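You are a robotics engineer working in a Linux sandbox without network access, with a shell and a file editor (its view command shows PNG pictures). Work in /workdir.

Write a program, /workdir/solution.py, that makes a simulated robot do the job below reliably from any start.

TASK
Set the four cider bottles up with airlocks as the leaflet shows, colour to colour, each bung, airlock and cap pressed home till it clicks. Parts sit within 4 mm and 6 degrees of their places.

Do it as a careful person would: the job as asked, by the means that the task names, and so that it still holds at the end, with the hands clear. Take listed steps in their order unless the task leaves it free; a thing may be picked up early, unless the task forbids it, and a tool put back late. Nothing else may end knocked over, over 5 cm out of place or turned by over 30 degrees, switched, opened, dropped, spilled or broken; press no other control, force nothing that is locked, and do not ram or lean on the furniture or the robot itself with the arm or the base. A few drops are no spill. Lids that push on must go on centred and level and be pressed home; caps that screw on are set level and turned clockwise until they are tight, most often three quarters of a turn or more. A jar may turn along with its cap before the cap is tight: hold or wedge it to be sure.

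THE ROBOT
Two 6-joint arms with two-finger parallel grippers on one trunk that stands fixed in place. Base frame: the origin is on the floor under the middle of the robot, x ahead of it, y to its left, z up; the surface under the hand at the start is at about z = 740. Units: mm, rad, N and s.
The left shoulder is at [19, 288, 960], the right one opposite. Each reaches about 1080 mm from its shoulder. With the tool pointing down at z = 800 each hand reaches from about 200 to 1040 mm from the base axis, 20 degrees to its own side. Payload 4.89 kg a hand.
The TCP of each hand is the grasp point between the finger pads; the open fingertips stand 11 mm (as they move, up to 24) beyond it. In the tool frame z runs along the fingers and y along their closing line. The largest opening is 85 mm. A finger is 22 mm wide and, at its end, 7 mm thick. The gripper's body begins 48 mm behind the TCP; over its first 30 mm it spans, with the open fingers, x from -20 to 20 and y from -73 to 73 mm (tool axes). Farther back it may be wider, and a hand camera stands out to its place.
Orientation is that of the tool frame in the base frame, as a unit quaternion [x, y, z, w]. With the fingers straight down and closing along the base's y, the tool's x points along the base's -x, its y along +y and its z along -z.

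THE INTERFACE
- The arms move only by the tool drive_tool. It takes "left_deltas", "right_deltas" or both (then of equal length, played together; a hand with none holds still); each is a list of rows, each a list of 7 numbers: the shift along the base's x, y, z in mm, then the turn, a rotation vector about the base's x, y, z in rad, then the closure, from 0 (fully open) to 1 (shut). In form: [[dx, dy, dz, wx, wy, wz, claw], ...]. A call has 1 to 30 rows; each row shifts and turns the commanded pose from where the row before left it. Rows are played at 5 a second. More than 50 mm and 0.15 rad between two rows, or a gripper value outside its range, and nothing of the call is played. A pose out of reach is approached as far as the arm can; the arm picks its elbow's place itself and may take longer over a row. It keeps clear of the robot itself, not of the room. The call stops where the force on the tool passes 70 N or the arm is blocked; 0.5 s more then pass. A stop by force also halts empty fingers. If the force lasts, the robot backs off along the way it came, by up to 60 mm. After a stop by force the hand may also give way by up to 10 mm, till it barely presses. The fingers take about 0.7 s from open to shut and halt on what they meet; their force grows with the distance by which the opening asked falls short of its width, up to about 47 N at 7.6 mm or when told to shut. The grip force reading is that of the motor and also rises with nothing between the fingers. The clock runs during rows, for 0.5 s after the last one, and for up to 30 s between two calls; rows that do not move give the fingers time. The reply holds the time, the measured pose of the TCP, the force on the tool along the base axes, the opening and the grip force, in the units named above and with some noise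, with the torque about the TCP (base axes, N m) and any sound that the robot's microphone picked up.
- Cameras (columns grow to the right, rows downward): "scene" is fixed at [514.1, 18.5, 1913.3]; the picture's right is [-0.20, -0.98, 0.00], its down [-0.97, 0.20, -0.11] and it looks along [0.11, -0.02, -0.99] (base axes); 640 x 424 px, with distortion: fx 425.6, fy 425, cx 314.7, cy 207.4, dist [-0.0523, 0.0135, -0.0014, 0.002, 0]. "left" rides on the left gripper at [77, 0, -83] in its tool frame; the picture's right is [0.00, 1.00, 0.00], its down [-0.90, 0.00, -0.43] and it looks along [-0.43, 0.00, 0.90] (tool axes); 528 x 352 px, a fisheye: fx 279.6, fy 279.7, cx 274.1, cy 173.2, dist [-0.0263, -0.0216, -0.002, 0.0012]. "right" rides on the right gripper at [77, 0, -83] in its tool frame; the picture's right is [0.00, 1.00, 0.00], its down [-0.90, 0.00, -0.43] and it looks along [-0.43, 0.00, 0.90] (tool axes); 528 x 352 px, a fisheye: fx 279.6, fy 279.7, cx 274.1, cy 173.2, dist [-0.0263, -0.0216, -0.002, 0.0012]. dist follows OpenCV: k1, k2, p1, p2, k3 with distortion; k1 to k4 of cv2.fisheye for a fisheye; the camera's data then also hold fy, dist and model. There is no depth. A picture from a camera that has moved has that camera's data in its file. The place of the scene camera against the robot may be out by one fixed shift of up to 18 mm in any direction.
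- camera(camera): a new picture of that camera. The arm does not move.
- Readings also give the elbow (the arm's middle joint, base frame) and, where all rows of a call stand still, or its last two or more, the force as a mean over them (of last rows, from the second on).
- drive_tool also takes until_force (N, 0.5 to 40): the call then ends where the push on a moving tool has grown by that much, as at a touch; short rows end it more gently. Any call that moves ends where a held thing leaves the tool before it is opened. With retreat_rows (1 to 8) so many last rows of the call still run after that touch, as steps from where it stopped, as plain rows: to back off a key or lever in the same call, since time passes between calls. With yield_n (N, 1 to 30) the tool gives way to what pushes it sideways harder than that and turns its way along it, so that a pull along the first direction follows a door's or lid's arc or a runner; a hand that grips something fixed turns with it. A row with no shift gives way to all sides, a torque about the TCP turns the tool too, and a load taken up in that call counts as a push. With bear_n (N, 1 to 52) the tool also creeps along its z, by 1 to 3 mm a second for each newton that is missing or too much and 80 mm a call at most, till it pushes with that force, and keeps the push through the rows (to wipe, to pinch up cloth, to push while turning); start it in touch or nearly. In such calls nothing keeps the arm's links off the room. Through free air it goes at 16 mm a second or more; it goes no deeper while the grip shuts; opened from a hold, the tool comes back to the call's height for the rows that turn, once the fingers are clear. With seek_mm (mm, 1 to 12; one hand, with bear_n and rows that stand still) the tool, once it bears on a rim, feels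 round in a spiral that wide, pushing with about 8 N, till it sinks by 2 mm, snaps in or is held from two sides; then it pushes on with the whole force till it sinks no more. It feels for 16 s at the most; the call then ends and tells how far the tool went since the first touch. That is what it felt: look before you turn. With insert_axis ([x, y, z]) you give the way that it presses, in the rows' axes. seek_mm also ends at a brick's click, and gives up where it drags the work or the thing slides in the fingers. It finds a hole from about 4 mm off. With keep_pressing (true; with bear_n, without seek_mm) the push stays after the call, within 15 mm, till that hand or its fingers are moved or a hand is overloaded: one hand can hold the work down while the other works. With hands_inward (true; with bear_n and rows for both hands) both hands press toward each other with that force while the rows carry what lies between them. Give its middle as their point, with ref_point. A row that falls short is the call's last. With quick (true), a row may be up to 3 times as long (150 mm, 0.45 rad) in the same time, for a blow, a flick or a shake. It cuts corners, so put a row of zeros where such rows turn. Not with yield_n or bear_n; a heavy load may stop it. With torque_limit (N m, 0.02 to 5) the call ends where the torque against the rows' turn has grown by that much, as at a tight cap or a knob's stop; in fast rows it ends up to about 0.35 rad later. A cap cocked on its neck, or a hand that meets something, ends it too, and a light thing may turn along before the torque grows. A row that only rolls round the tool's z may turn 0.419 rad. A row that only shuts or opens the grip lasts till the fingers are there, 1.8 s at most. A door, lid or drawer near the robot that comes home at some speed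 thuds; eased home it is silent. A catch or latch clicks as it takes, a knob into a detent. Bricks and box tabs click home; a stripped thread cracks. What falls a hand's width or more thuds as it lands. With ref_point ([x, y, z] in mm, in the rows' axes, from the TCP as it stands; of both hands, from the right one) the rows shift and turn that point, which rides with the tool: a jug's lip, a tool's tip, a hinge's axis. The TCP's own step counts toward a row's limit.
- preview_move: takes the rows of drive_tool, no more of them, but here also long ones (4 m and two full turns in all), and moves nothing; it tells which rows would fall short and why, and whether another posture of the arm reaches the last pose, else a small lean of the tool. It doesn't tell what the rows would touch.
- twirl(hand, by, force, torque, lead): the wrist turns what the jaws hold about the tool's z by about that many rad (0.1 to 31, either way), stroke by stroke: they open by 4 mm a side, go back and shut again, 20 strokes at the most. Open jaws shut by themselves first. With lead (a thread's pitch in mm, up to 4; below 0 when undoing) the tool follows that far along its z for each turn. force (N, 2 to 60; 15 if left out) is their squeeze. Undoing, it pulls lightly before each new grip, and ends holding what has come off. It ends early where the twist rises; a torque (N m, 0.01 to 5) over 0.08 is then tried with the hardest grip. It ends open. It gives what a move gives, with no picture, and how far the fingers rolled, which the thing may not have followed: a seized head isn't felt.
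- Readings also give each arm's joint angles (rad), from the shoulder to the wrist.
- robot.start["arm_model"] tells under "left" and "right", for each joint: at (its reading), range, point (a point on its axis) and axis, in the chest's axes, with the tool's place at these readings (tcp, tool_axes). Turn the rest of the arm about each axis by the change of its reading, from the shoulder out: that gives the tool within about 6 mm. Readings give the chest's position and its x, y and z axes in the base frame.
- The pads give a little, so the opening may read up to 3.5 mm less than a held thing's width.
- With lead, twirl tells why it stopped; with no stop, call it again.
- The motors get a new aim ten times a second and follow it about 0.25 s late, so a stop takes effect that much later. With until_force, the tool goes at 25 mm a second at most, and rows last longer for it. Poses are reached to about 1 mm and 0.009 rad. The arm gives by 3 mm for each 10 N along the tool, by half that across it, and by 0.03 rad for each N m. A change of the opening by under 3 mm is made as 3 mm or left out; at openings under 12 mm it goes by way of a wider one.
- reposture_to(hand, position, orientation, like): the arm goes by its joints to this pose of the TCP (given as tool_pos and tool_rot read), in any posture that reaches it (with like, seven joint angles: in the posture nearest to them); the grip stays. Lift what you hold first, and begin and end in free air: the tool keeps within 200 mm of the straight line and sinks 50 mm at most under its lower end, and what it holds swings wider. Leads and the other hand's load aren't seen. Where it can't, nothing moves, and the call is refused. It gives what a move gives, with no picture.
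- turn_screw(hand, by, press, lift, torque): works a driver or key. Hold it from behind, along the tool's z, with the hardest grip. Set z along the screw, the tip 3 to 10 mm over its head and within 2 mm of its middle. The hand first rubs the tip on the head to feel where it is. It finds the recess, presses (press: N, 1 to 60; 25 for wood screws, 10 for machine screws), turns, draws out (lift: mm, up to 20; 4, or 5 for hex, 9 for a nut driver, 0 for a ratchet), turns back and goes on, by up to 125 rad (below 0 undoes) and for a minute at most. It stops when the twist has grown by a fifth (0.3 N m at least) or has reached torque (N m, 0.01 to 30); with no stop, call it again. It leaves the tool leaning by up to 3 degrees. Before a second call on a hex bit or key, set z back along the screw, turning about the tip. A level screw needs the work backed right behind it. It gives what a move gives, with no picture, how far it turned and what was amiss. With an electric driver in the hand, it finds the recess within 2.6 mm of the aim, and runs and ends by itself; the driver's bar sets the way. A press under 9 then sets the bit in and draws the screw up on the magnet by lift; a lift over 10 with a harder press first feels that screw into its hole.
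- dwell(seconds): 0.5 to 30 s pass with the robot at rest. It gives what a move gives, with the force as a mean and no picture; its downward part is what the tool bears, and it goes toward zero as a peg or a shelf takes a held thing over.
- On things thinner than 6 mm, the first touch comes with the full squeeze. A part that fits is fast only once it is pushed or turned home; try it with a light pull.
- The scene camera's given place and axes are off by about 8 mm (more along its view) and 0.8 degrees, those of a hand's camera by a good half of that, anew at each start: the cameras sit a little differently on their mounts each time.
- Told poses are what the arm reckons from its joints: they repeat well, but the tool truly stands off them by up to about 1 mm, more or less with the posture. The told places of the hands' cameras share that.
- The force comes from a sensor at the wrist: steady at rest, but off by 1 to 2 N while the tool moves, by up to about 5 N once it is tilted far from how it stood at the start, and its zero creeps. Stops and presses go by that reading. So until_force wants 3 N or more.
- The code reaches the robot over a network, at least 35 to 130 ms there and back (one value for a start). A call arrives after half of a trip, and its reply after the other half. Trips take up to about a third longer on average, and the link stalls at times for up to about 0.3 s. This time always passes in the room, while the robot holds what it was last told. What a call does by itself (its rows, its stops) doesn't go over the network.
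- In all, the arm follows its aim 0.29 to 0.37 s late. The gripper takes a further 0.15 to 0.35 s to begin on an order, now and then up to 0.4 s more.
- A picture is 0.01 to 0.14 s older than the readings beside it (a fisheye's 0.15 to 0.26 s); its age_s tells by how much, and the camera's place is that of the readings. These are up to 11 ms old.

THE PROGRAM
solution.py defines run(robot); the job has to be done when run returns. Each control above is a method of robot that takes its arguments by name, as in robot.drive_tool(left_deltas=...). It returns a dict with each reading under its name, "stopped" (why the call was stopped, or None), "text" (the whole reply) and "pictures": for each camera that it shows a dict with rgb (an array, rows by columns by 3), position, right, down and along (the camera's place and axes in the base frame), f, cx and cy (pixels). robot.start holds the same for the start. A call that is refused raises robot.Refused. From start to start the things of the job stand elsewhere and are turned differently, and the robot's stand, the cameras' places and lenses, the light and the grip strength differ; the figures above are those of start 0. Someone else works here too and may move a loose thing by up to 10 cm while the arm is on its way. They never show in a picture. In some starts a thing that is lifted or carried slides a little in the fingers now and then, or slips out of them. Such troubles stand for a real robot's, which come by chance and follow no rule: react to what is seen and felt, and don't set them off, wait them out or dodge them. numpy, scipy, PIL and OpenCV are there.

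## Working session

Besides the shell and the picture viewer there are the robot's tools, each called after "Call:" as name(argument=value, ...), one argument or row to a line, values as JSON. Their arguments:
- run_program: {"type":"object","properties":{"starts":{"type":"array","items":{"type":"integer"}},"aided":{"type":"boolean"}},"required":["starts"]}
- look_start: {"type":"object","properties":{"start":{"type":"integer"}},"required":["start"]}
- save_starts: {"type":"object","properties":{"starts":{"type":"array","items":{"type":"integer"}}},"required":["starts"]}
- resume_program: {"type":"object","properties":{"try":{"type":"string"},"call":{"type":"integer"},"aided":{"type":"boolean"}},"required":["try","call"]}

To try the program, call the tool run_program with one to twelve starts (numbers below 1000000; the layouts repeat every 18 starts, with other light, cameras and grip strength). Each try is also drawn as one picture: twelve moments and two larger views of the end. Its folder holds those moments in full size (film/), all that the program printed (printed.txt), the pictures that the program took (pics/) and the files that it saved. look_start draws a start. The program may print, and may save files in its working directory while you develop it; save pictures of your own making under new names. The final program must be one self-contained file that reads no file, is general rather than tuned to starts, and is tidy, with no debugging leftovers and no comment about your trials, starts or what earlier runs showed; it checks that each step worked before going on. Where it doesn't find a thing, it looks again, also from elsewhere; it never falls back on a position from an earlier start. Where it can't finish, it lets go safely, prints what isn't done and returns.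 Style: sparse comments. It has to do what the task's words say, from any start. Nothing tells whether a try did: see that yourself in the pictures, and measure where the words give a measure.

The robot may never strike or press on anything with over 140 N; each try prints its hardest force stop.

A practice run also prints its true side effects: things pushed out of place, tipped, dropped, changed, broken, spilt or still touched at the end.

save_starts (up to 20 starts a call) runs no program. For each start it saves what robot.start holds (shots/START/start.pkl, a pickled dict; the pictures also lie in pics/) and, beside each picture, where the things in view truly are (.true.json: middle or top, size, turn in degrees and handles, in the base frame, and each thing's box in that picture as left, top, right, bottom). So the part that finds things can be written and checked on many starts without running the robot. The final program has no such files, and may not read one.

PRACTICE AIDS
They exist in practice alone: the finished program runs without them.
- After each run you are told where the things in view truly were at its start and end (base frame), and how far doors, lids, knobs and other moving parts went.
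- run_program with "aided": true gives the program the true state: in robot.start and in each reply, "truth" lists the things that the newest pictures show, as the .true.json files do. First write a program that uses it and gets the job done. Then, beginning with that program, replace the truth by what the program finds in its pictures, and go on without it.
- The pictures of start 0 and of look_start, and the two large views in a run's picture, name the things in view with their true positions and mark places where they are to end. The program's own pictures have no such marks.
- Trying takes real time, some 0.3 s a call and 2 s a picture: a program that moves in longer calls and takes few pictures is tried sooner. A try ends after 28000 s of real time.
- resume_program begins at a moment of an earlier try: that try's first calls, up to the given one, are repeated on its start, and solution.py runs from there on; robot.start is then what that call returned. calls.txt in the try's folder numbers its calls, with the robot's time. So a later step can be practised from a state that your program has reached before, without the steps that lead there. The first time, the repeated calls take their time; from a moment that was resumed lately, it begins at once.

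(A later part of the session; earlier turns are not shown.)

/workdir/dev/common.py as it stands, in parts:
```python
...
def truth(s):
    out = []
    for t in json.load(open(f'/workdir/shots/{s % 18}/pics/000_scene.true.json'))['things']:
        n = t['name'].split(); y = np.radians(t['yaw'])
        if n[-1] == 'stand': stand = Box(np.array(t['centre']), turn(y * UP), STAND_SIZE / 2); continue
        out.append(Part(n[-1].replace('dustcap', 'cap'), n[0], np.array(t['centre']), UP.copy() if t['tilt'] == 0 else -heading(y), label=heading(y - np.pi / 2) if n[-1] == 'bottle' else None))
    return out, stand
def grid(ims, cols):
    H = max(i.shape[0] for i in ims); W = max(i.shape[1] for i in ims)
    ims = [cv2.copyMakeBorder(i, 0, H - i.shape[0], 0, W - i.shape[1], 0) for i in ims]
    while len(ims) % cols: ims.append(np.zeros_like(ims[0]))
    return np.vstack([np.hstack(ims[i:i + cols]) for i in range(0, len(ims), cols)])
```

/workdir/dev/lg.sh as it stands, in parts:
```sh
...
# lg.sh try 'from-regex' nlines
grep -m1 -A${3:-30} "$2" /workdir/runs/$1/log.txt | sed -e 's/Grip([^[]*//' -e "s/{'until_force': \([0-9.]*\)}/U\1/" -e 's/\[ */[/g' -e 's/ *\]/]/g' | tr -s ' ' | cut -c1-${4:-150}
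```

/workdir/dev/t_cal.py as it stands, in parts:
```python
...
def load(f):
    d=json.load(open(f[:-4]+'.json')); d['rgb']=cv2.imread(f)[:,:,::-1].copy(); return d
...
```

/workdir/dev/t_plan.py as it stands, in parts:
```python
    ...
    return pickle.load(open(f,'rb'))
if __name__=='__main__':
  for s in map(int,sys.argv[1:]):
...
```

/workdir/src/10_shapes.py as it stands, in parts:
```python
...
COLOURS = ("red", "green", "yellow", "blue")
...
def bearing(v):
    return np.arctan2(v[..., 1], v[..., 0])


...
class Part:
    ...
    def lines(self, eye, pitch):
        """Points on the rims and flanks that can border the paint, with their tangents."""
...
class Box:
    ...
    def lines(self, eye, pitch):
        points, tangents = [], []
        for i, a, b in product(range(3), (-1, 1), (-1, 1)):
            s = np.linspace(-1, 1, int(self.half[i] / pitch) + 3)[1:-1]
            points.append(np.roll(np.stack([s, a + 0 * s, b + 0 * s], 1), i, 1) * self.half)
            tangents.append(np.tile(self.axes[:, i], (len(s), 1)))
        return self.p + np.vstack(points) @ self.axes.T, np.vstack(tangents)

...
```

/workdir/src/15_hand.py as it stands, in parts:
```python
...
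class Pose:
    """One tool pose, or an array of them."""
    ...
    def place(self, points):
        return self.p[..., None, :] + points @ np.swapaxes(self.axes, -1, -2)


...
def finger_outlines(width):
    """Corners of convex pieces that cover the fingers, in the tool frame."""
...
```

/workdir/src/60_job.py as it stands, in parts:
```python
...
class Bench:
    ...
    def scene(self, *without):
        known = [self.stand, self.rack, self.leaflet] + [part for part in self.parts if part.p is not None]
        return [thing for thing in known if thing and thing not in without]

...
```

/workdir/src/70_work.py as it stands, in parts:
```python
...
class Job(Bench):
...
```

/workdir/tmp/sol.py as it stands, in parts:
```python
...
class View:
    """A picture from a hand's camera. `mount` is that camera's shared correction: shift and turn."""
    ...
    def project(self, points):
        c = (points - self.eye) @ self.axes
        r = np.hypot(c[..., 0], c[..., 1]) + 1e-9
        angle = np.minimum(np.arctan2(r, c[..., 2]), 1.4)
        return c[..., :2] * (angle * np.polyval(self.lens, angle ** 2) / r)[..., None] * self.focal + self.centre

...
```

```bash
cd /workdir && ls runs/010_start3 runs/010_start3/film | head -40; grep -n "TROUBLE\|PLAN\|PUSHED\|SEATED" runs/010_start3/log.txt | sed -e 's/Grip([^[]*//' | cut -c1-170 | head -90
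```

```text
runs/010_start3:
calls.txt
film
film.png
log.txt
looks.pkl
pics
printed.txt
solution.py

runs/010_start3/film:
00_0s.png
01_34s.png
02_73s.png
03_144s.png
04_200s.png
05_279s.png
06_386s.png
07_532s.png
08_731s.png
09_859s.png
10_1008s.png
11_1131s.png
93:PLAN red bottle [903.3  344.78 805.  ] left [  0. 190. 190.] [704.06 126.15 817.  ] 0.2
118:SEATED red bottle rel [ 0.26 -0.14  0.39] False
133:PLAN green bottle [623.14 452.8  805.  ] left [  0. 260. 260.] [703.88  42.02 817.  ] 0.2
159:SEATED green bottle rel [-0.41  0.42 -0.  ] False
184:PLAN yellow bottle [812.79 101.31 805.  ] left [  0. 260. 260.] [704.35 -41.98 817.  ] 0.3
210:SEATED yellow bottle rel [-0.03 -0.18  0.24] False
220:PLAN yellow bottle [703.63 -42.28 817.  ] left [  0. 120. 120.] [704.41 -41.56 817.  ] 0.2
245:SEATED yellow bottle rel [ 0.26 -0.32 -0.3 ] False
255:PLAN blue bottle [553.44  57.83 805.  ] right [  0. 270. 270.] [ 703.84 -126.03  817.  ] 0.3
283:SEATED blue bottle rel [-0.44 -0.47  0.25] False
293:PLAN red bung [512.46 268.36 753.  ] left [  0.  40. 350.] [703.23 126.01 881.  ] 0.1
302:TROUBLE the red bung is no longer there
313:PLAN red bung [562.9  261.71 756.18] left [ 60. 350. 350.] [703.23 126.01 881.  ] 4.7
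322:TROUBLE the hand met something at the red bung
333:PLAN red bung [562.4  262.25 756.73] left [ 45. 350. 350.] [703.23 126.01 881.  ] 3.5
342:TROUBLE the hand met something at the red bung
353:PLAN red bung [562.51 262.21 756.95] right [ 45. 350.  30.] [703.23 126.01 881.  ] 3.9
366:TROUBLE the red bung is no longer there
377:PLAN red bung [563.85 257.82 753.  ] right [ 0. 60. 30.] [703.23 126.01 881.  ] 0.2
405:SEATED red bung rel [-0.19 -0.15 -0.32] True
411:PLAN green bung [548.8  200.19 753.  ] left [  0. 350. 340.] [703.37  41.58 881.  ] 0.0
440:SEATED green bung rel [ 0.87  0.07 -0.68] True
446:PLAN yellow bung [548.9  373.82 753.  ] left [  0.  10. 330.] [703.68 -42.57 881.  ] 0.0
474:SEATED yellow bung rel [ 0.65 -0.34  0.5 ] False
490:PUSHED yellow bung True
493:PLAN blue bung [801.33 226.17 753.  ] left [  0. 350. 330.] [ 704.21 -126.48  881.  ] 0.2
523:SEATED blue bung rel [ 0.15 -0.09 -0.75] True
529:PLAN red airlock [ 562.81 -255.95  757.  ] right [-45. 180. 290.] [703.77 126.24 911.  ] 1.6
562:SEATED red airlock rel [ 1.57 -0.29 -0.03] True
568:PLAN green airlock [ 654.46 -481.63  778.61] right [15.  0. 30.] [703.54  41.32 911.  ] 0.3
595:SEATED green airlock rel [ 0.68  0.48 -0.35] True
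601:PLAN yellow airlock [ 630.18 -364.58  757.  ] right [60.  0. 10.] [704.27 -42.59 911.  ] 2.6
631:SEATED yellow airlock rel [ 1.99  0.59 -0.29] True
637:PLAN blue airlock [ 840.82 -346.14  757.  ] right [60.  0. 20.] [ 703.99 -126.66  911.  ] 3.7
677:SEATED blue airlock rel [ 2.13  0.84 -0.52] True
683:PLAN white float [615.09 -32.62 758.  ] right [15. 50. 30.] [704.4  127.19 941.5 ] 1.0
709:SEATED white float rel [ 0.18  0.08 11.49] False
715:PLAN white float [610.24 -73.   758.  ] left [  0. 350. 340.] [704.53  41.79 941.5 ] 0.1
743:SEATED white float rel [ 0.03 -0.09 11.6 ] False
749:PLAN white float [461.2  103.74 758.  ] right [ 0. 40. 20.] [706.24 -42.79 941.5 ] 0.0
775:SEATED white float rel [-0.12  0.26 11.5 ] False
781:PLAN white float [492.13 217.   758.  ] right [ 0. 50. 10.] [ 705.78 -126.22  941.5 ] 0.0
791:TROUBLE the white float is no longer there
803:PLAN white float [492.74 216.84 758.  ] left [ 15. 350. 330.] [ 705.78 -126.22  941.5 ] 0.5
829:SEATED white float rel [ 0.45  0.01 11.49] False
835:PLAN red cap [ 593.72 -170.91  746.  ] left [  0. 340. 350.] [705.46 127.13 947.  ] 0.1
864:SEATED red cap rel [-0.39 -0.3   1.5 ] True
870:PLAN green cap [ 468.4  -182.92  746.  ] left [  0. 310. 340.] [704.38  41.54 947.  ] 0.0
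896:SEATED green cap rel [0.14 0.11 1.3 ] True
902:PLAN yellow cap [ 860.09 -470.7   746.  ] right [  0. 350.  20.] [704.57 -41.51 947.  ] 0.1
932:SEATED yellow cap rel [ 0.1  -0.66  0.88] True
938:PLAN blue cap [ 522.78 -433.09  746.  ] right [  0. 340.  10.] [ 703.96 -126.83  947.  ] 0.0
964:SEATED blue cap rel [0.41 0.89 0.86] True
```

```bash
cd /workdir && ls shots tmp | head -120; cat tmp/mont.py
```

```text
shots:
0
1
10
11
12
13
14
15
16
17
2
3
4
5
6
7
8
9

tmp:
a.png
b.png
c.png
d.png
exp.py
leaf.png
m_0_left.npy
m_0_right.npy
m_12_left.npy
m_12_right.npy
m_14_left.npy
m_14_right.npy
m_16_left.npy
m_16_right.npy
m_1_left.npy
m_1_right.npy
m_3_left.npy
m_3_right.npy
m_5_left.npy
m_5_right.npy
m_9_left.npy
m_9_right.npy
m_left.npy
m_right.npy
mont.py
o1.txt
o2.txt
scenes0.png
scenes1.png
scenes2.png
sol.py
truth.py
world_0.pkl
world_1.pkl
world_12.pkl
world_14.pkl
world_16.pkl
world_3.pkl
world_5.pkl
world_9.pkl
import sys,cv2,numpy as np,glob,os
# mont.py out cols scale rot files...
out,cols,sc,rot=sys.argv[1],int(sys.argv[2]),float(sys.argv[3]),int(sys.argv[4])
ims=[]
for f in sys.argv[5:]:
    im=cv2.imread(f)
    if rot: im=im[::-1,::-1].copy()
    im=cv2.resize(im,None,fx=sc,fy=sc,interpolation=cv2.INTER_CUBIC)
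    cv2.putText(im,os.path.basename(f),(5,15),0,0.5,(0,255,255),1)
    ims.append(im)
H=max(i.shape[0] for i in ims);W=max(i.shape[1] for i in ims)
ims=[cv2.copyMakeBorder(i,0,H-i.shape[0],0,W-i.shape[1],0) for i in ims]
while len(ims)%cols: ims.append(np.zeros_like(ims[0]))
cv2.imwrite(out,np.vstack([np.hstack(ims[i:i+cols]) for i in range(0,len(ims),cols)]))
```

```bash
cd /workdir && sed -n 293,380p runs/010_start3/log.txt | sed -e 's/Grip([^[]*//' -e 's/\[ */[/g' -e 's/ *\]/]/g' | tr -s ' ' | grep -v "^ \.[0-9]* t" | cut -c1-170; echo; sed -n 781,803p runs/010_start3/log.txt | sed -e 's/Grip([^[]*//' -e 's/\[ */[/g' -e 's/ *\]/]/g' | tr -s ' ' | cut -c1-170; cat dev/t_crop.py
```

```text
PLAN red bung [512.46 268.36 753.] left [0. 40. 350.] [703.23 126.01 881.] 0.1
 .213 look left
sight red bung [512.46 268.36 753.] moved [0. 0. 0.] [-0. -0. 1.] share 0.00/89 overlap 0.00/2460
TROUBLE the red bung is no longer there
search red bung [512.46 268.36 753.]
 .218 look left
 .221 look left
found red bung [562.9 261.71 756.18] [0.3 -0.93 0.19] 0.71 True
PLAN red bung [562.9 261.71 756.18] left [60. 350. 350.] [703.23 126.01 881.] 4.7
 .226 look left
sight red bung [561.18 261.08 756.45] moved [-1.73 -0.63 0.27] [0.36 -0.54 0.76] share 0.63/97 overlap 0.90/2707
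TROUBLE the hand met something at the red bung
search red bung [561.18 261.08 756.45]
 .233 look left
 .236 look left
found red bung [562.4 262.25 756.73] [0.24 -0.93 0.27] 0.77 True
PLAN red bung [562.4 262.25 756.73] left [45. 350. 350.] [703.23 126.01 881.] 3.5
 .241 look left
sight red bung [562.61 261.9 758.23] moved [0.21 -0.35 1.5] [0.26 -0.65 0.71] share 0.83/93 overlap 0.94/2618
TROUBLE the hand met something at the red bung
search red bung [562.61 261.9 758.23]
 .248 look left
 .251 look left
found red bung [562.51 262.21 756.95] [0.24 -0.94 0.24] 0.80 True
PLAN red bung [562.51 262.21 756.95] right [45. 350. 30.] [703.23 126.01 881.] 3.9
 .258 look right
sight red bung [562.86 262.16 757.31] moved [0.36 -0.06 0.36] [0.27 -0.67 0.7] share 0.80/93 overlap 0.94/2569
 .261 look right
sight red bung [563.47 261.14 757.51] moved [0.61 -1.02 0.2] [0.21 -0.48 0.85] share 0.24/142 overlap 0.84/4583
TROUBLE the red bung is no longer there
search red bung [562.86 262.16 757.31]
 .266 look right
 .269 look right
found red bung [563.85 257.82 753.] [0. -0. 1.] 0.86 True
PLAN red bung [563.85 257.82 753.] right [0. 60. 30.] [703.23 126.01 881.] 0.2

PLAN white float [492.13 217. 758.] right [0. 50. 10.] [705.78 -126.22 941.5] 0.0
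 .556 t923 r n10 [492.1 216.5 866.2] e [-0. -0.5 -0.5] 0.009 F [0.7 -1. 0.] T [0.14 0.07 0.02] w 46.4 
 .557 t924 r n2 [492.2 217.1 866.4] e [0.1 0.1 -0.3] 0.007 F [1.2 -1.3 -0.2] T [0.18 0.14 0.] w 46.4 
 .558 t925 r n2 [492.5 217.1 846.9] e [0.4 0.1 0.2] 0.006 F [0. -1. 0.2] T [0.15 0.01 0.02] w 46.4 
 .559 look right
sight white float [492.53 216.72 758.] moved [0.39 -0.28 -0.] [-0. 0. 1.] share 0.94/34 overlap 0.97/810
 .560 t927 r n2 [492.5 217.3 839.7] e [-0. 0.6 -0.] 0.006 F [0.3 -1. -0.8] T [0.15 0.03 0.02] w 46.4 
 .561 t930 r n13 [492.7 216.8 791.9] e [0.2 0.1 0.2] 0.005 F [0.9 -0.9 -0.9] T [0.14 0.11 0.01] w 46.4 {'until_force': 6} 
 .562 look right
sight white float [492.53 216.72 758.] moved [0.01 0. -0.] [-0. 0. 1.] share 0.00/43 overlap 0.00/1386
TROUBLE the white float is no longer there
 .563 t932 r n5 [492.3 216.2 837.3] e [-0.3 -0.5 0.5] 0.004 F [0.4 -1.6 -1.4] T [0.22 0.05 0.] w 46.8 
search white float [492.53 216.72 758.]
 .564 t936 r n15 [467.2 292.6 959.8] e [-0.5 -0.1 0.2] 0.004 F [-0.2 -1. -0.6] T [0.13 -0.06 0.01] w 46.8 
 .565 t937 r n2 [467.3 292.6 959.7] e [-0.4 -0.1 0.1] 0.004 F [-0.3 -0.8 -0.8] T [0.09 -0.06 0.02] w 46.4 
 .566 t939 r n1 [467.3 292.6 959.7] e [-0.3 -0.1 0.1] 0.003 F [-0.2 -0.7 -0.8] T [0.07 -0.05 0.01] w 85.2 
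 .567 look right
 .568 t943 r n17 [449.2 98. 940.1] e [-0.3 -0.2 0.1] 0.004 F [0.6 -1.2 -0.8] T [0.19 0.02 0.06] w 85.2 
 .569 t944 r n2 [449.3 98. 940.2] e [-0.2 -0.2 0.2] 0.004 F [0.5 -0.8 -0.6] T [0.14 0.03 0.05] w 85.2 
 .570 look right
found white float [492.74 216.84 758.] [0. -0. 1.] 0.91 True
found white float [446.27 474.39 750.5] [0.01 -1. -0.] 0.50 False
PLAN white float [492.74 216.84 758.] left [15. 350. 330.] [705.78 -126.22 941.5] 0.5
from common import *
ims=[]
for a in sys.argv[1:]:
    s,x,y=map(int,a.split(',')); S=survey(s); vs=S['left']+S['right']; p=np.array([x,y,765.])
    bv=best_views(p,vs,6)
    for v in bv+[bv[-1]]*(6-len(bv)):
        c=v.project(p); r=int(v.focal[0]*75/norm(p-v.eye))
        M=np.array([[125/r,0,125-c[0]*125/r],[0,125/r,125-c[1]*125/r]])
        ims.append(cv2.warpAffine(v.rgb[:,:,::-1],M,(250,250),flags=cv2.INTER_CUBIC))
cv2.imwrite('/workdir/tmp/a.png',grid(ims,6))
```

```bash
cd /workdir && cat > dev/replay.py <<'EOF'
from common import *
sol.log = lambda *a: print(*a)
sol.trace = sol.snapshot = lambda *a: None
sol._D = {}
def looks(run):
    out = []
    with open(f'/workdir/runs/{run}/looks.pkl', 'rb') as f:
        while True:
            try: out.append(pickle.load(f))
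            except EOFError: break
    pics = [g for g in sorted(glob.glob(f'/workdir/runs/{run}/pics/*.png'), key=lambda g: int(os.path.basename(g).split('_')[0])) if not os.path.basename(g).startswith('000')]
    assert len(pics) >= len(out), (len(pics), len(out))
    for l, g in zip(out, pics): l['file'] = g; assert l['arm'] in g
    return {l['n']: l for l in out}
def view(l, mount=None):
    d = json.load(open(l['file'][:-4] + '.json')); d['rgb'] = cv2.imread(l['file'])[:, :, ::-1].copy()
    pose = Pose(l['p'], l['axes'])
    v = View(d, l['mount'] if mount is None else mount, [pose.place(c) for c in finger_outlines(l['width'])]); v.n = l['n']; v.pose = pose
    return v
class R:
    class Refused(Exception): pass
def job_at(l, s):
    r = R(); r.start = pickle.load(open(f'/workdir/shots/{s % 18}/start.pkl', 'rb'))
    j = Job(r); st = l['state']
    fields = Part.__dataclass_fields__
    j.parts = [Part(**{k: v for k, v in p.items() if k in fields}) for p in st['parts']]
    for k in ('stand', 'rack', 'leaflet'): setattr(j, k, st[k] and Box(**st[k]))
    j.pockets, j.area = st['pockets'], st['area']
    for a, m in zip(j.arms, st['mounts']): a.mount[:] = m
    if j.pockets:
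        for p in j.parts:
            if p.home: j.stacks[min(COLOURS, key=lambda c: norm((j.stand.p + j.pockets[c] * j.stand.axes[:, 0] - p.p)[:2]))].append(p)
    return j
def draw(v, things, scale=2):
    im = cv2.resize(v.rgb[:, :, ::-1], None, fx=scale, fy=scale, interpolation=cv2.INTER_CUBIC)
    for t in things:
        for q in v.project(t.lines(v.eye, 3)[0]): cv2.circle(im, tuple(((q + 0.5) * scale).astype(int).tolist()), 1, (255, 0, 255), -1)
    cv2.putText(im, str(getattr(v, 'n', '')), (5, 15), 0, 0.5, (0, 255, 255), 1)
    return im
if __name__ == '__main__':
    run = sys.argv[1]; L = looks(run); sc = float(sys.argv[2]); ims = []
    for n in map(int, sys.argv[3:]):
        l = L[abs(n)]; j = job_at(l, int(run.split('start')[1]))
        ims.append(draw(view(l), [t for t in j.scene() if t is not j.leaflet] if n < 0 else [], sc))
    cv2.imwrite('/workdir/tmp/a.png', grid(ims, 2 if sc >= 1 else 3))
EOF
cd dev && python replay.py 010_start3 1 559 562 218 226
```

```text
(no output)
```

View /workdir/tmp/a.png

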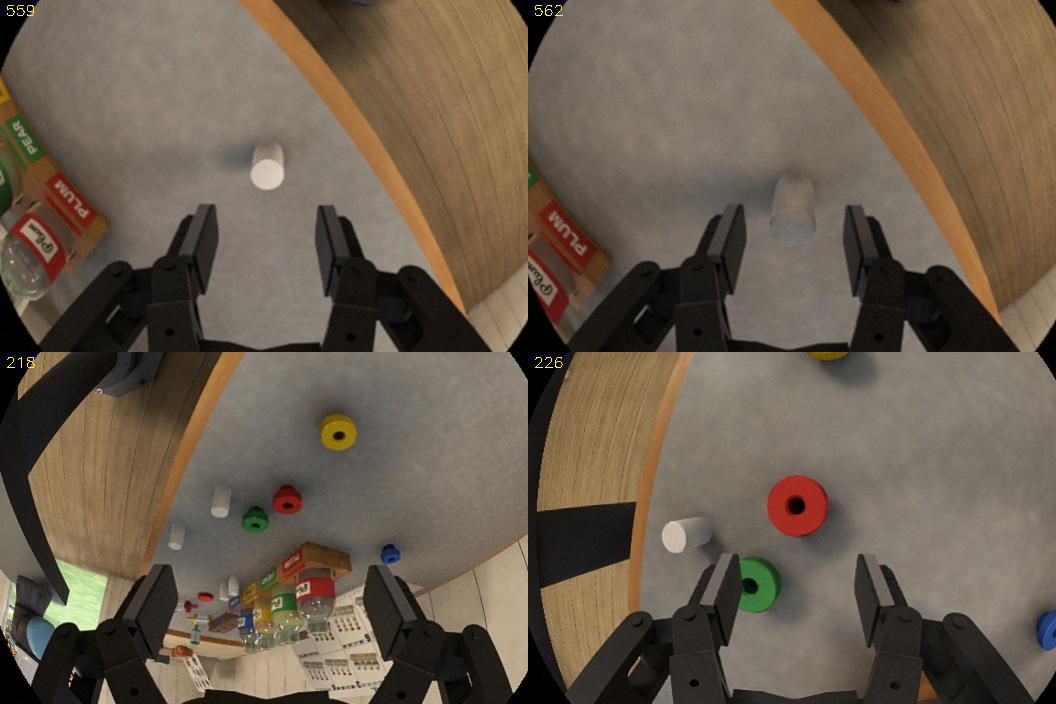

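```bash
cd /workdir && grep -n -m1 -B14 -A3 "left the tool" runs/010_start0/log.txt | sed -e 's/\[ */[/g' -e 's/ *\]/]/g' | tr -s ' ' | cut -c1-230; echo; grep -h "^label" runs/010_start3/log.txt runs/010_start0/log.txt runs/010_start12/log.txt| tr '\n' ';'
```

```text
282-SEATED red bung rel [0.44 0.35 0.12] False
283- .202 t344 l n2 [804. 125.5 908.] e [-0.1 0.1 0.4] 0.008 F [-0.5 0.9 0.8] T [-0.05 0.01 -0.01] w 35.6 
284- .203 t345 l n1 [804. 125.5 908.] e [-0.1 0.1 0.3] 0.007 F [-0.1 0.5 -0.3] T [-0.08 -0.03 -0.01] w 61.6 
285- .204 t347 l n6 [803.3 125.9 962.7] e [-0.2 0.3 0.] 0.007 F [-0.2 1.3 -1.5] T [-0.2 -0.05 -0.03] w 61.6 
286- .205 t348 l n2 [804.3 124.5 967.3] e [0.1 -0.7 -0.4] 0.004 F [-0.3 0.3 -1.3] T [-0.04 -0.05 -0.02] w 61.6 
287- .206 t350 l n2 [804.4 124.5 967.4] e [0.2 -0.7 -0.3] 0.004 F [-0.1 0.6 -1.] T [-0.06 -0.02 -0.03] w 61.6 
288- .207 look left
289-sight red bung [804.96 125.38 881.] moved [0.81 0.21 0.] [-0. 0. 1.] share 0.74/81 overlap 0.96/2140
290- .208 t352 l n1 [804.4 124.5 967.4] e [0.2 -0.5 -0.2] 0.003 F [-0.2 0.5 -1.] T [-0.07 -0.03 -0.03] w 22.4 
291- .209 t353 l n3 [805.1 124.7 929.7] e [0.1 -0.7 -0.] 0.004 F [0. 1.5 -0.8] T [-0.2 -0.01 -0.01] w 22.4 
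292- .210 t355 l n13 [804.9 124.6 919.2] e [-0.1 -0.6 11.5] 0.003 F [-0.9 1.2 1.] T [-0.15 -0.11 -0.02] w 22.4 {'until_force': 4} stopped in row 8 (left hand): the force on the tool changed by as much as was asked; the commanded p
293- .211 t357 l n4 [805.2 124.5 919.] e [0.4 -0.1 6.7] 0.004 F [-2.9 1.8 12.8] T [-0.11 -0.09 -0.03] w 22.7 
294- .212 t358 l n4 [805. 124.5 918.8] e [0.7 -0.1 14.] 0.010 F [-1.9 1.7 24.8] T [-0.11 -0.01 -0.03] w 22.7 
295- .213 t360 l n4 [804.8 124.7 917.4] e [0.8 0.1 19.] 0.010 F [-3.2 1.6 35.3] T [0.03 0.13 -0.03] w 23.2 snap
296: .214 t362 l n6 [804.9 124.8 937.8] e [0.1 0.1 -9.6] 0.003 F [-0.1 1. -1.3] T [-0.12 -0.02 -0.01] w 22.4 stopped in row 5 (left hand): the held thing left the tool; the commanded pose is now the measured one 
297-TROUBLE the left arm was stopped: stopped in row 5 (left hand): the held thing left the tool; the commanded pose is now the measured one
298- .215 t363 l n5 [804. 124.9 983.1] e [-0.6 0.1 0.3] 0.002 F [-0.1 1. -0.6] T [-0.13 -0.04 -0.04] w 22.4 
299-search red bung [804.96 125.38 881.]

label red bottle 223.2 True;label red bottle 269.6 True;label green bottle 179.3 True;label green bottle 270.0 True;label yellow bottle 106.9 False;label yellow bottle 105.9 False;label yellow bottle 107.9 False;label yellow bottle 265.9 True;label yellow bottle -89.5 True;label blue bottle -89.9 True;label red bottle 142.0 True;label red bottle 269.8 True;label green bottle 269.2 True;label yellow bottle 28.0 False;label yellow bottle 28.0 False;label yellow bottle 34.0 False;label yellow bottle 267.1 True;label blue bottle 269.1 True;label red bottle 126.5 True;label red bottle 270.0 True;label green bottle -89.8 True;label yellow bottle 269.8 True;label blue bottle 194.3 True;label blue bottle 269.1 True;
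```

```bash
cd /workdir && python tmp/mont.py tmp/a.png 2 1.2 0 shots/12/pics/000_scene.png shots/1/pics/000_scene.png && python - <<'EOF'
import cv2
im=cv2.imread('/workdir/tmp/a.png'); print(im.shape)
a=cv2.imread('/workdir/shots/12/pics/000_scene.png')[20:280,100:560]; b=cv2.imread('/workdir/shots/1/pics/000_scene.png')[20:280,100:560]
import numpy as np
cv2.imwrite('/workdir/tmp/a.png',cv2.resize(np.vstack([a,b]),None,fx=2,fy=2,interpolation=cv2.INTER_CUBIC))
EOF
```

```text
(509, 1536, 3)
```

View /workdir/tmp/a.png

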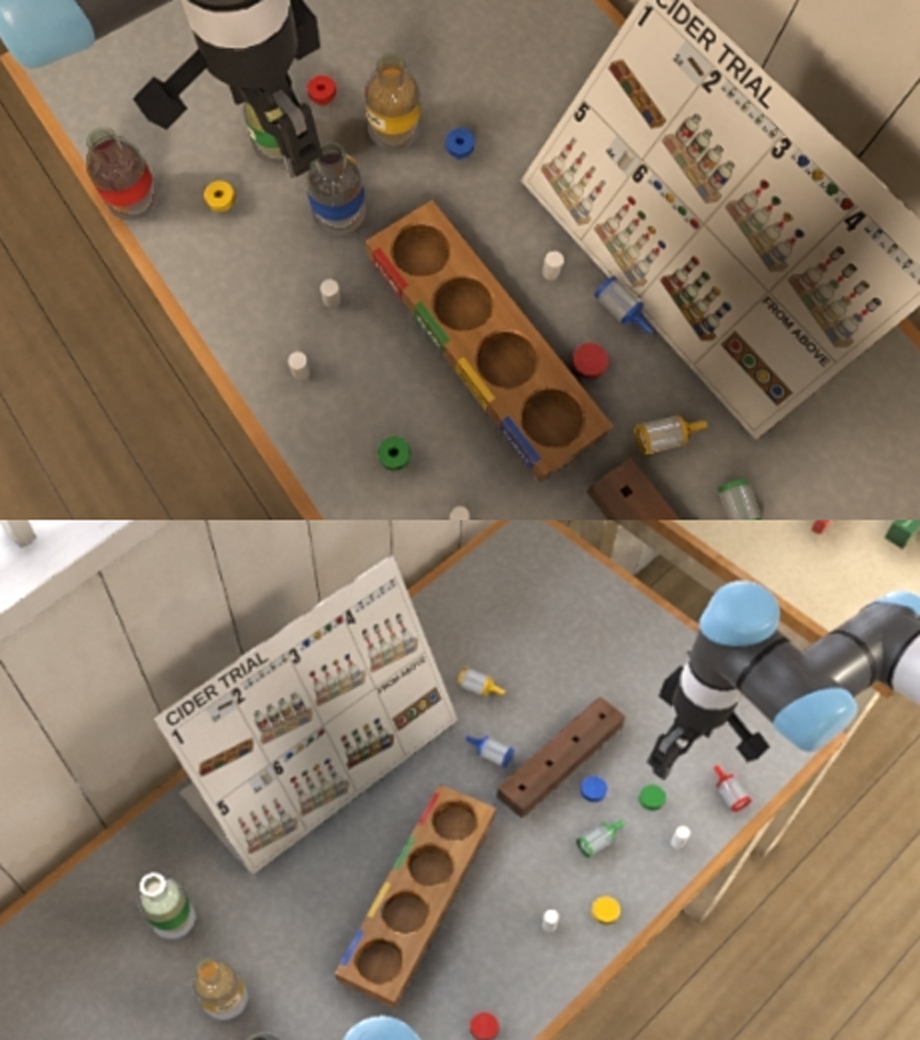

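```bash
cd /workdir && grep -n -v "^   \.[0-9]* t" runs/010_start1/log.txt | sed -n '21,130p' | grep -v "found.*\(bung\|cap\|float\|airlock\)" | sed -e 's/Grip([^[]*//' -e 's/\[ */[/g' -e 's/ *\]/]/g' | tr -s ' ' | cut -c1-150
```

```text
67:found red bottle [829.54 392.86 805.] [0. 0. 1.] 0.80 True
71:found green bottle [1096.6 233.34 805.] [-0. 0. 1.] 0.83 True
75:found yellow bottle [946.49 259.13 805.] [0. 0. 1.] 0.79 True
79:found blue bottle [819.3 280.79 805.] [0. -0. 1.] 0.84 True
85:PLAN red bottle [829.54 392.86 805.] left [45. 190. 290.] [903.65 -171.31 817.] 5.7
92: .71 look left
93:sight red bottle [829.86 393.33 805.] moved [0.32 0.47 -0.] [0. -0. 1.] share 0.99/118 overlap 0.84/1966
96: .74 look left
97:sight red bottle [829.66 393.4 805.] moved [-0.2 0.07 -0.] [-0. -0. 1.] share 0.99/160 overlap 0.89/4259
103: .80 look left
104:hold red bottle moved(tool) [0.1 0.14 0.03] axis [0. 0. 1.] [-0. 0.01 1.] share 0.91/160 w 33.1
105:seat stand [862.33 -52.78 758.] moved [0.09 -0.47 0.] share 0.80/30
107: .82 look left
108:hold red bottle moved(tool) [-0.26 -0.22 -0.09] axis [0. 0. 1.] [-0. 0.01 1.] share 0.91/160 w 33.1
109:seat stand [862.89 -53.57 758.] moved [0.56 -0.79 0.] share 0.54/37
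112:TOUCH red bottle True offset [0. 0. 0.] rel [0.11 -0.18 0.68]
113:SEATED red bottle rel [0.11 -0.18 0.68] False
120: .91 look left
121:sight red bottle [902.22 -172.75 817.] moved [-1.55 0. -0.] [-0. 0. 1.] share 0.85/94 overlap 0.75/1022
122:label red bottle 208.4 True
123:PLAN red bottle [902.22 -172.75 817.] right [15. 310. 310.] [903.77 -172.76 817.] 0.4
130: .98 look right
131:sight red bottle [902.06 -171.46 817.] moved [-0.17 1.29 0.] [-0. -0. 1.] share 0.89/90 overlap 0.82/1294
134: .101 look right
135:sight red bottle [901.91 -171.49 817.] moved [-0.14 -0.03 -0.] [-0. -0. 1.] share 0.88/124 overlap 0.89/2625
141: .107 look right
142:hold red bottle moved(tool) [-0.92 0.38 0.11] axis [0. -0. 1.] [-0.01 0. 1.] share 0.99/122 w 33.4
143:seat stand [861.59 -52.17 758.] moved [-1.3 1.4 -0.] share 0.65/60
145: .109 look right
146:hold red bottle moved(tool) [0.31 -0.16 -0.] axis [0. -0.01 1.] [-0. -0.01 1.] share 0.98/122 w 33.4
147:seat stand [861.14 -52.03 758.] moved [-0.46 0.14 -0.] share 0.63/71
150:TOUCH red bottle True offset [0. 0. 0.] rel [-0.01 0.24 0.21]
151:SEATED red bottle rel [-0.01 0.24 0.21] False
159: .119 look right
160:sight red bottle [902.18 -170. 817.] moved [-0.35 1.03 -0.] [0. -0. 1.] share 0.70/27 overlap 0.21/143
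161:label red bottle 109.0 False
164: .122 look right
165:sight red bottle [902. -169.96 817.] moved [-0.18 0.04 -0.] [0. -0. 1.] share 0.52/29 overlap 0.33/205
166:label red bottle 109.9 False
171: .127 look right
172:sight red bottle [902.18 -170.18 817.] moved [0.18 -0.22 0.] [0. 0. 1.] share 0.69/35 overlap 0.60/269
173:label red bottle 113.2 False
178: .132 look right
179:sight red bottle [901.86 -169.27 817.] moved [-0.33 0.92 -0.] [0. -0. 1.] share 0.50/30 overlap 0.43/187
180:label red bottle 113.1 False
183: .135 look right
184:sight red bottle [901.51 -169.7 817.] moved [-0.35 -0.43 0.] [0. -0. 1.] share 0.47/30 overlap 0.25/187
185:label red bottle 115.9 False
188: .138 look right
189:sight red bottle [901.69 -170.37 817.] moved [0.18 -0.67 0.] [0. -0. 1.] share 0.75/32 overlap 0.60/301
190:label red bottle 112.5 False
191:PLAN red bottle [901.69 -170.37 817.] right [15. 350. 350.] [902.53 -171.04 817.] 0.2
196: .143 look right
197:sight red bottle [902.01 -170.74 817.] moved [0.32 -0.37 0.] [0. -0. 1.] share 0.82/90 overlap 0.87/1358
200: .146 look right
201:sight red bottle [902.07 -170.53 817.] moved [0.06 0.21 0.] [-0. -0. 1.] share 0.90/120 overlap 0.89/2675
206: .151 look right
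207:hold red bottle moved(tool) [0.09 0.34 0.09] axis [-0.01 -0. 1.] [-0.01 -0.01 1.] share 0.98/120 w 33.4
208:seat stand [861.92 -52.21 758.] moved [0.78 -0.18 -0.] share 0.73/116
210: .153 look right
211:hold red bottle moved(tool) [0.42 -0.26 -0.01] axis [0. -0. 1.] [0. -0. 1.] share 0.98/122 w 33.4
212:seat stand [860.61 -52.32 758.] moved [-1.3 -0.11 -0.] share 0.69/115
215:TOUCH red bottle True offset [0. 0. 0.] rel [-0.29 0. -0.03]
216:SEATED red bottle rel [-0.29 0. -0.03] False
224: .163 look right
225:sight red bottle [900.85 -170.34 817.] moved [-0.91 1.07 -0.] [0. 0. 1.] share 0.61/31 overlap 0.29/207
226:label red bottle 110.9 False
229: .166 look right
230:sight red bottle [901.28 -170.54 817.] moved [0.43 -0.2 0.] [0. -0. 1.] share 0.50/30 overlap 0.23/166
231:label red bottle 111.8 False
234: .169 look right
235:sight red bottle [901.29 -170.64 817.] moved [0.01 -0.11 0.] [0. 0. 1.] share 0.81/32 overlap 0.62/233
236:label red bottle 109.6 False
241: .174 look left
242:sight green bottle [1096.2 233.25 805.] moved [-0.41 -0.09 -0.] [-0. 0. 1.] share 0.97/94 overlap 0.93/2020
243:label green bottle 92.0 False
246: .177 look left
247:sight green bottle [1096.15 233.09 805.] moved [-0.05 -0.15 0.] [-0. 0. 1.] share 0.95/83 overlap 0.93/1885
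248:label green bottle -4.0 False
251: .180 look left
252:sight green bottle [1096.23 233.15 805.] moved [0.08 0.06 0.] [-0. 0. 1.] share 0.96/78 overlap 0.90/1981
253:label green bottle 65.0 False
254:PLAN green bottle [1096.23 233.15 805.] left [-45. 180. 180.] [874.33 -92.01 817.] 3.6
255:TROUBLE the left arm finds no clear way
257:search green bottle [1096.23 233.15 805.]
260: .184 look left
263: .187 look left
264:found green bottle [1096.63 233.34 805.] [-0. 0. 1.] 0.85 True
267: .190 look left
268:sight green bottle [1096.3 233.24 805.] moved [-0.33 -0.09 -0.] [-0. 0. 1.] share 0.95/94 overlap 0.92/2009
269:label green bottle 73.0 False
272: .193 look left
273:sight green bottle [1096.39 233.28 805.] moved [0.09 0.03 -0.] [-0. 0. 1.] share 0.96/94 overlap 0.93/1976
274:label green bottle 97.0 False
```

```bash
cd /workdir/dev && python replay.py 010_start1 1 91 119 127 174; python - <<'EOF'
from common import *
for s in range(18):
    t,st=truth(s)
    print(s, st.p[:2].round(), 'yaw %.0f'%np.degrees(bearing(st.axes[:,0])), 'bottles', [(int(p.p[0]),int(p.p[1]),int(np.degrees(bearing(p.label)))) for p in t if p.kind=='bottle'], 'xmax', [(p.kind[:3],int(p.p[0])) for p in t if p.p[0]>950 and p.kind!='bottle'])
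EOF
```

```text
0 [805.   0.] yaw -90 bottles [(692, 251, 52), (707, 529, -131), (902, 245, -58), (658, 51, 178)] xmax []
1 [861. -52.] yaw 109 bottles [(828, 392, -149), (1095, 234, -61), (945, 259, 169), (818, 281, 155)] xmax []
2 [805. 150.] yaw -90 bottles [(680, 491, -89), (691, 351, 87), (885, 448, -36), (632, 232, 13)] xmax []
3 [705.   0.] yaw -90 bottles [(904, 345, 133), (624, 453, 90), (814, 101, 14), (554, 58, 44)] xmax []
4 [845.  23.] yaw -80 bottles [(851, 467, -147), (986, 312, -63), (697, 115, 175), (826, 285, -148)] xmax []
5 [853. -43.] yaw -89 bottles [(868, 211, -170), (722, 470, -143), (957, 19, -82), (881, 335, -116)] xmax [('air', 1001)]
6 [805. 100.] yaw -90 bottles [(867, 552, 29), (664, 649, -123), (579, 475, 5), (691, 291, -32)] xmax [('cap', 979)]
7 [856. 118.] yaw -88 bottles [(873, 479, 88), (900, 626, 104), (931, 360, -23), (773, 373, -136)] xmax []
8 [805.   0.] yaw -90 bottles [(663, 183, 69), (649, 491, -180), (806, 246, 49), (646, 373, 141)] xmax [('cap', 965)]
9 [787.  97.] yaw -85 bottles [(918, 471, -179), (610, 504, -14), (926, 372, 85), (909, 265, -11)] xmax [('cap', 1009)]
10 [855. -50.] yaw -90 bottles [(914, 432, -163), (769, 312, 74), (933, 184, 51), (831, 200, -180)] xmax []
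11 [749. -19.] yaw -94 bottles [(931, 452, -31), (676, 314, -87), (890, 290, -84), (651, 211, 88)] xmax []
12 [805. 100.] yaw -90 bottles [(563, 504, 36), (754, 467, 163), (885, 400, -176), (762, 340, 104)] xmax []
13 [757. 100.] yaw -92 bottles [(796, 509, 142), (553, 128, 56), (845, 389, 166), (553, 615, -18)] xmax []
14 [755. 150.] yaw -90 bottles [(816, 475, 140), (729, 661, -134), (866, 136, 106), (600, 344, 10)] xmax []
15 [755.  50.] yaw -90 bottles [(825, 466, 53), (686, 521, 37), (758, 304, -167), (645, 301, -37)] xmax []
16 [731.  98.] yaw -90 bottles [(854, 528, 31), (683, 472, -121), (987, 401, -45), (570, 232, -130)] xmax []
17 [705.  50.] yaw -90 bottles [(612, 459, 44), (496, 467, 58), (742, 337, 64), (733, 492, 28)] xmax []
```

View /workdir/tmp/a.png

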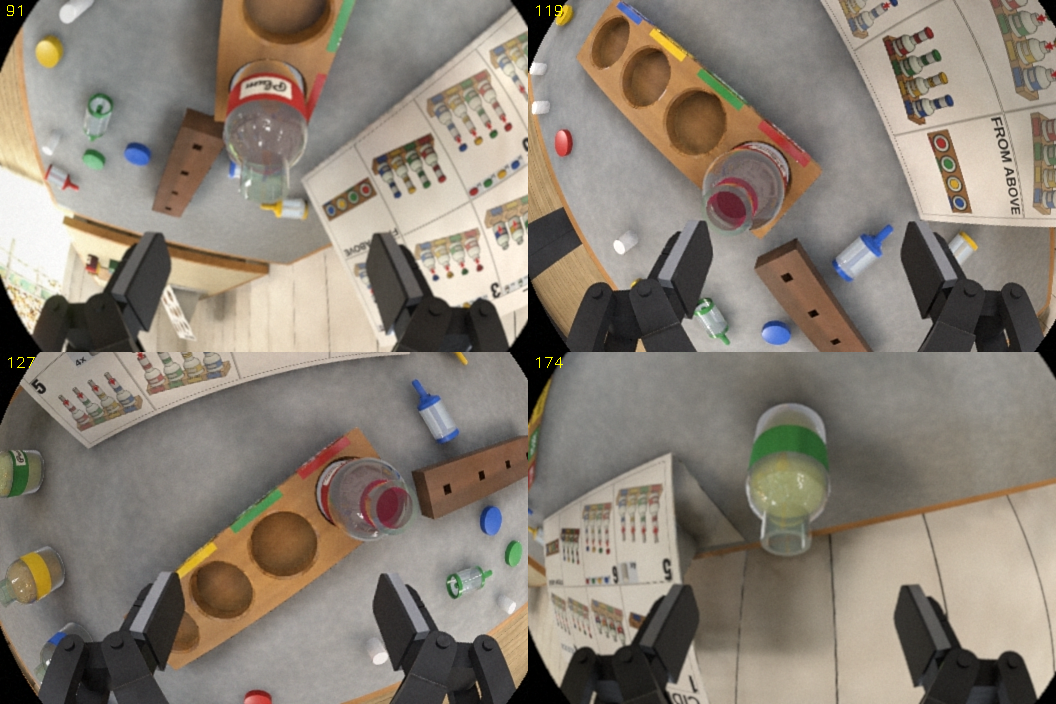

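```bash
cd /workdir && n=$(grep -n -m1 "would not go home" runs/010_start1/log.txt | cut -d: -f1); sed -n "$((n-92)),$((n-55))p" runs/010_start1/log.txt | sed -e 's/Grip([^[]*//' -e "s/{'until_force': \([0-9.]*\)}.*/U\1/" -e 's/\[ */[/g' -e 's/ *\]/]/g' | tr -s ' ' | cut -c1-140; grep "^PLAN" runs/010_start1/log.txt | sed -e 's/Grip([^[]*//' | tail -7
```

```text
 .210 t364 l n12 [799. -88.3 938.7] e [0.1 -0. -0.1] 0.006 F [-1.6 -0.6 -5.5] T [0.15 -0.34 -0.06] w 32.7 
 .211 t366 l n3 [827.8 -107.5 933.5] e [0.1 0.6 0.] 0.004 F [-2.7 -0.7 -4.5] T [0.13 -0.28 -0.1] w 32.7 
 .212 look left
hold green bottle moved(tool) [-0.31 0.08 -0.09] axis [-0. 0. 1.] [-0. 0. 1.] share 0.86/182 w 32.7
seat stand [854.59 -55.39 758.] moved [-6.03 -3.07 0.] share 0.85/54
 .213 t368 l n5 [859. -98.5 910.] e [0.1 -0.2 0.2] 0.004 F [-2.3 -0.6 -5.4] T [0.15 -0.39 -0.11] w 32.7 
 .214 look left
hold green bottle moved(tool) [0.18 0.07 -0.23] axis [-0. 0. 1.] [-0.01 0.01 1.] share 0.88/182 w 32.7
seat stand [853.56 -55.63 758.] moved [-1.03 -0.24 0.] share 0.80/55
 .215 t369 l n2 [858.6 -99.1 906.6] e [0.3 -0.3 -0.3] 0.002 F [-1.9 -0.8 -4.9] T [0.15 -0.28 -0.04] w 32.7 
 .216 t370 l n18 [858.7 -98.5 905.2] e [0.3 0.3 31.4] 0.003 F [-1.7 -1.2 -2.9] T [0.13 -0.24 0.] w 32.7 U4
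TOUCH green bottle True offset [0. 0. 0.] rel [0.18 0.16 24.31]
 .217 t372 l n17 [858.5 -98.5 905.2] e [-0.2 0. 31.4] 0.003 F [-2. -1.1 -3.1] T [0.17 -0.33 -0.01] w 32.7 U7
TOUCH green bottle True offset [0. 0. 0.] rel [0.02 0.24 24.32]
 .218 t373 l n3 [858.2 -98.6 905.3] e [-0.3 -0.1 3.1] 0.004 F [-1.6 0.5 2.2] T [0.19 -0.35 -0.06] w 32.7 
 .219 t374 l n2 [858.5 -98.5 907.] e [0.3 0.1 -0.8] 0.005 F [-2. -0.8 -5.] T [0.13 -0.32 -0.06] w 32.7 
 .220 t376 l n2 [858.5 -98.8 909.8] e [0.2 -0. -0.1] 0.002 F [-2.1 -1.1 -5.2] T [0.18 -0.36 -0.05] w 32.7 
 .221 look left
hold green bottle moved(tool) [-0.42 -0. -0.23] axis [0. -0. 1.] [0. 0. 1.] share 0.87/182 w 32.7
seat stand [855.03 -55.9 758.] moved [1.47 -0.27 0.] share 0.72/57
 .222 t377 l n2 [861.3 -99.5 906.3] e [0.2 -0.4 -0.1] 0.002 F [-2.1 -0.6 -4.5] T [0.1 -0.26 -0.09] w 32.7 
 .223 t378 l n18 [862.1 -99.1 903.2] e [0.9 0.1 29.8] 0.010 F [-0.6 0.4 -3.8] T [0.27 -0.43 -0.07] w 32.7 U4
TOUCH green bottle True offset [1.2 0. 0.] rel [2.6 0.43 22.91]
 .224 t380 l n16 [861.9 -98.7 902.5] e [-0.2 0.4 29.1] 0.004 F [1.2 0. -3.7] T [0.28 -0.59 -0.02] w 32.7 U7
TOUCH green bottle True offset [1.2 0. 0.] rel [2.59 0.7 22.23]
 .225 t381 l n3 [862.1 -98.8 902.2] e [0.2 -0.1 2.7] 0.000 F [0.4 1.2 0.3] T [0.35 -0.46 -0.05] w 32.7 
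 .226 t382 l n2 [861.5 -99.4 905.8] e [-0.6 -0.6 -1.5] 0.007 F [-1.9 -0.8 -5.4] T [0.17 -0.34 -0.07] w 32.7 
 .227 t384 l n2 [859.1 -99.2 909.2] e [-0.8 -0. -0.2] 0.008 F [-1.6 -1.2 -4.5] T [0.15 -0.24 0.01] w 32.7 
 .228 look left
hold green bottle moved(tool) [0.2 -0. 0.02] axis [0. 0.01 1.] [-0. 0. 1.] share 0.91/182 w 32.7
seat stand [854.17 -55.8 758.] moved [-0.86 0.1 0.] share 0.72/57
 .229 t385 l n2 [859.6 -98.2 906.4] e [-0.5 -0.4 -0.2] 0.010 F [-1.8 -1.5 -5.4] T [0.24 -0.32 0.03] w 32.7 
 .230 t386 l n18 [859.9 -98.7 905.2] e [-0.1 -0.8 31.6] 0.007 F [-1.7 -0.6 -2.8] T [0.08 -0.23 -0.08] w 32.7 U4
TOUCH green bottle True offset [0.6 1.04 0.] rel [0.05 0. 24.53]
 .231 t388 l n17 [859.9 -98.6 905.1] e [0. 0.1 31.5] 0.002 F [-2.1 -1. -2.5] T [0.08 -0.2 -0.06] w 32.7 U7
TOUCH green bottle True offset [0.6 1.04 0.] rel [0.05 0.05 24.43]
 .232 t389 l n3 [859.9 -98.5 905.1] e [0. 0.1 3.] 0.000 F [-1.7 -0.2 2.7] T [0.06 -0.07 -0.05] w 32.7 
 .233 t390 l n2 [860.1 -98.3 906.6] e [0.2 0.2 -1.1] 0.003 F [-1.6 -0.9 -4.8] T [0.15 -0.26 -0.03] w 32.7 
PLAN red bottle [ 902.22 -172.75  817.  ] right [ 15. 310. 310.] [ 903.77 -172.76  817.  ] 0.4
PLAN red bottle [ 901.69 -170.37  817.  ] right [ 15. 350. 350.] [ 902.53 -171.04  817.  ] 0.2
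PLAN green bottle [1096.23  233.15  805.  ] left [-45. 180. 180.] [874.33 -92.01 817.  ] 3.6
PLAN green bottle [1096.2   233.32  805.  ] left [60. 50.  0.] [874.33 -92.01 817.  ] 7.7
PLAN green bottle [1048.   150.6  805. ] left [ 45. 350. 350.] [868.33 -94.94 817.  ] 1.8
PLAN green bottle [1047.12  150.56  805.  ] left [-45. 180. 180.] [871.63 -93.17 817.  ] 4.0
PLAN green bottle [1047.79  149.64  805.  ] left [45. 10. 10.] [871.63 -93.17 817.  ] 3.6
```

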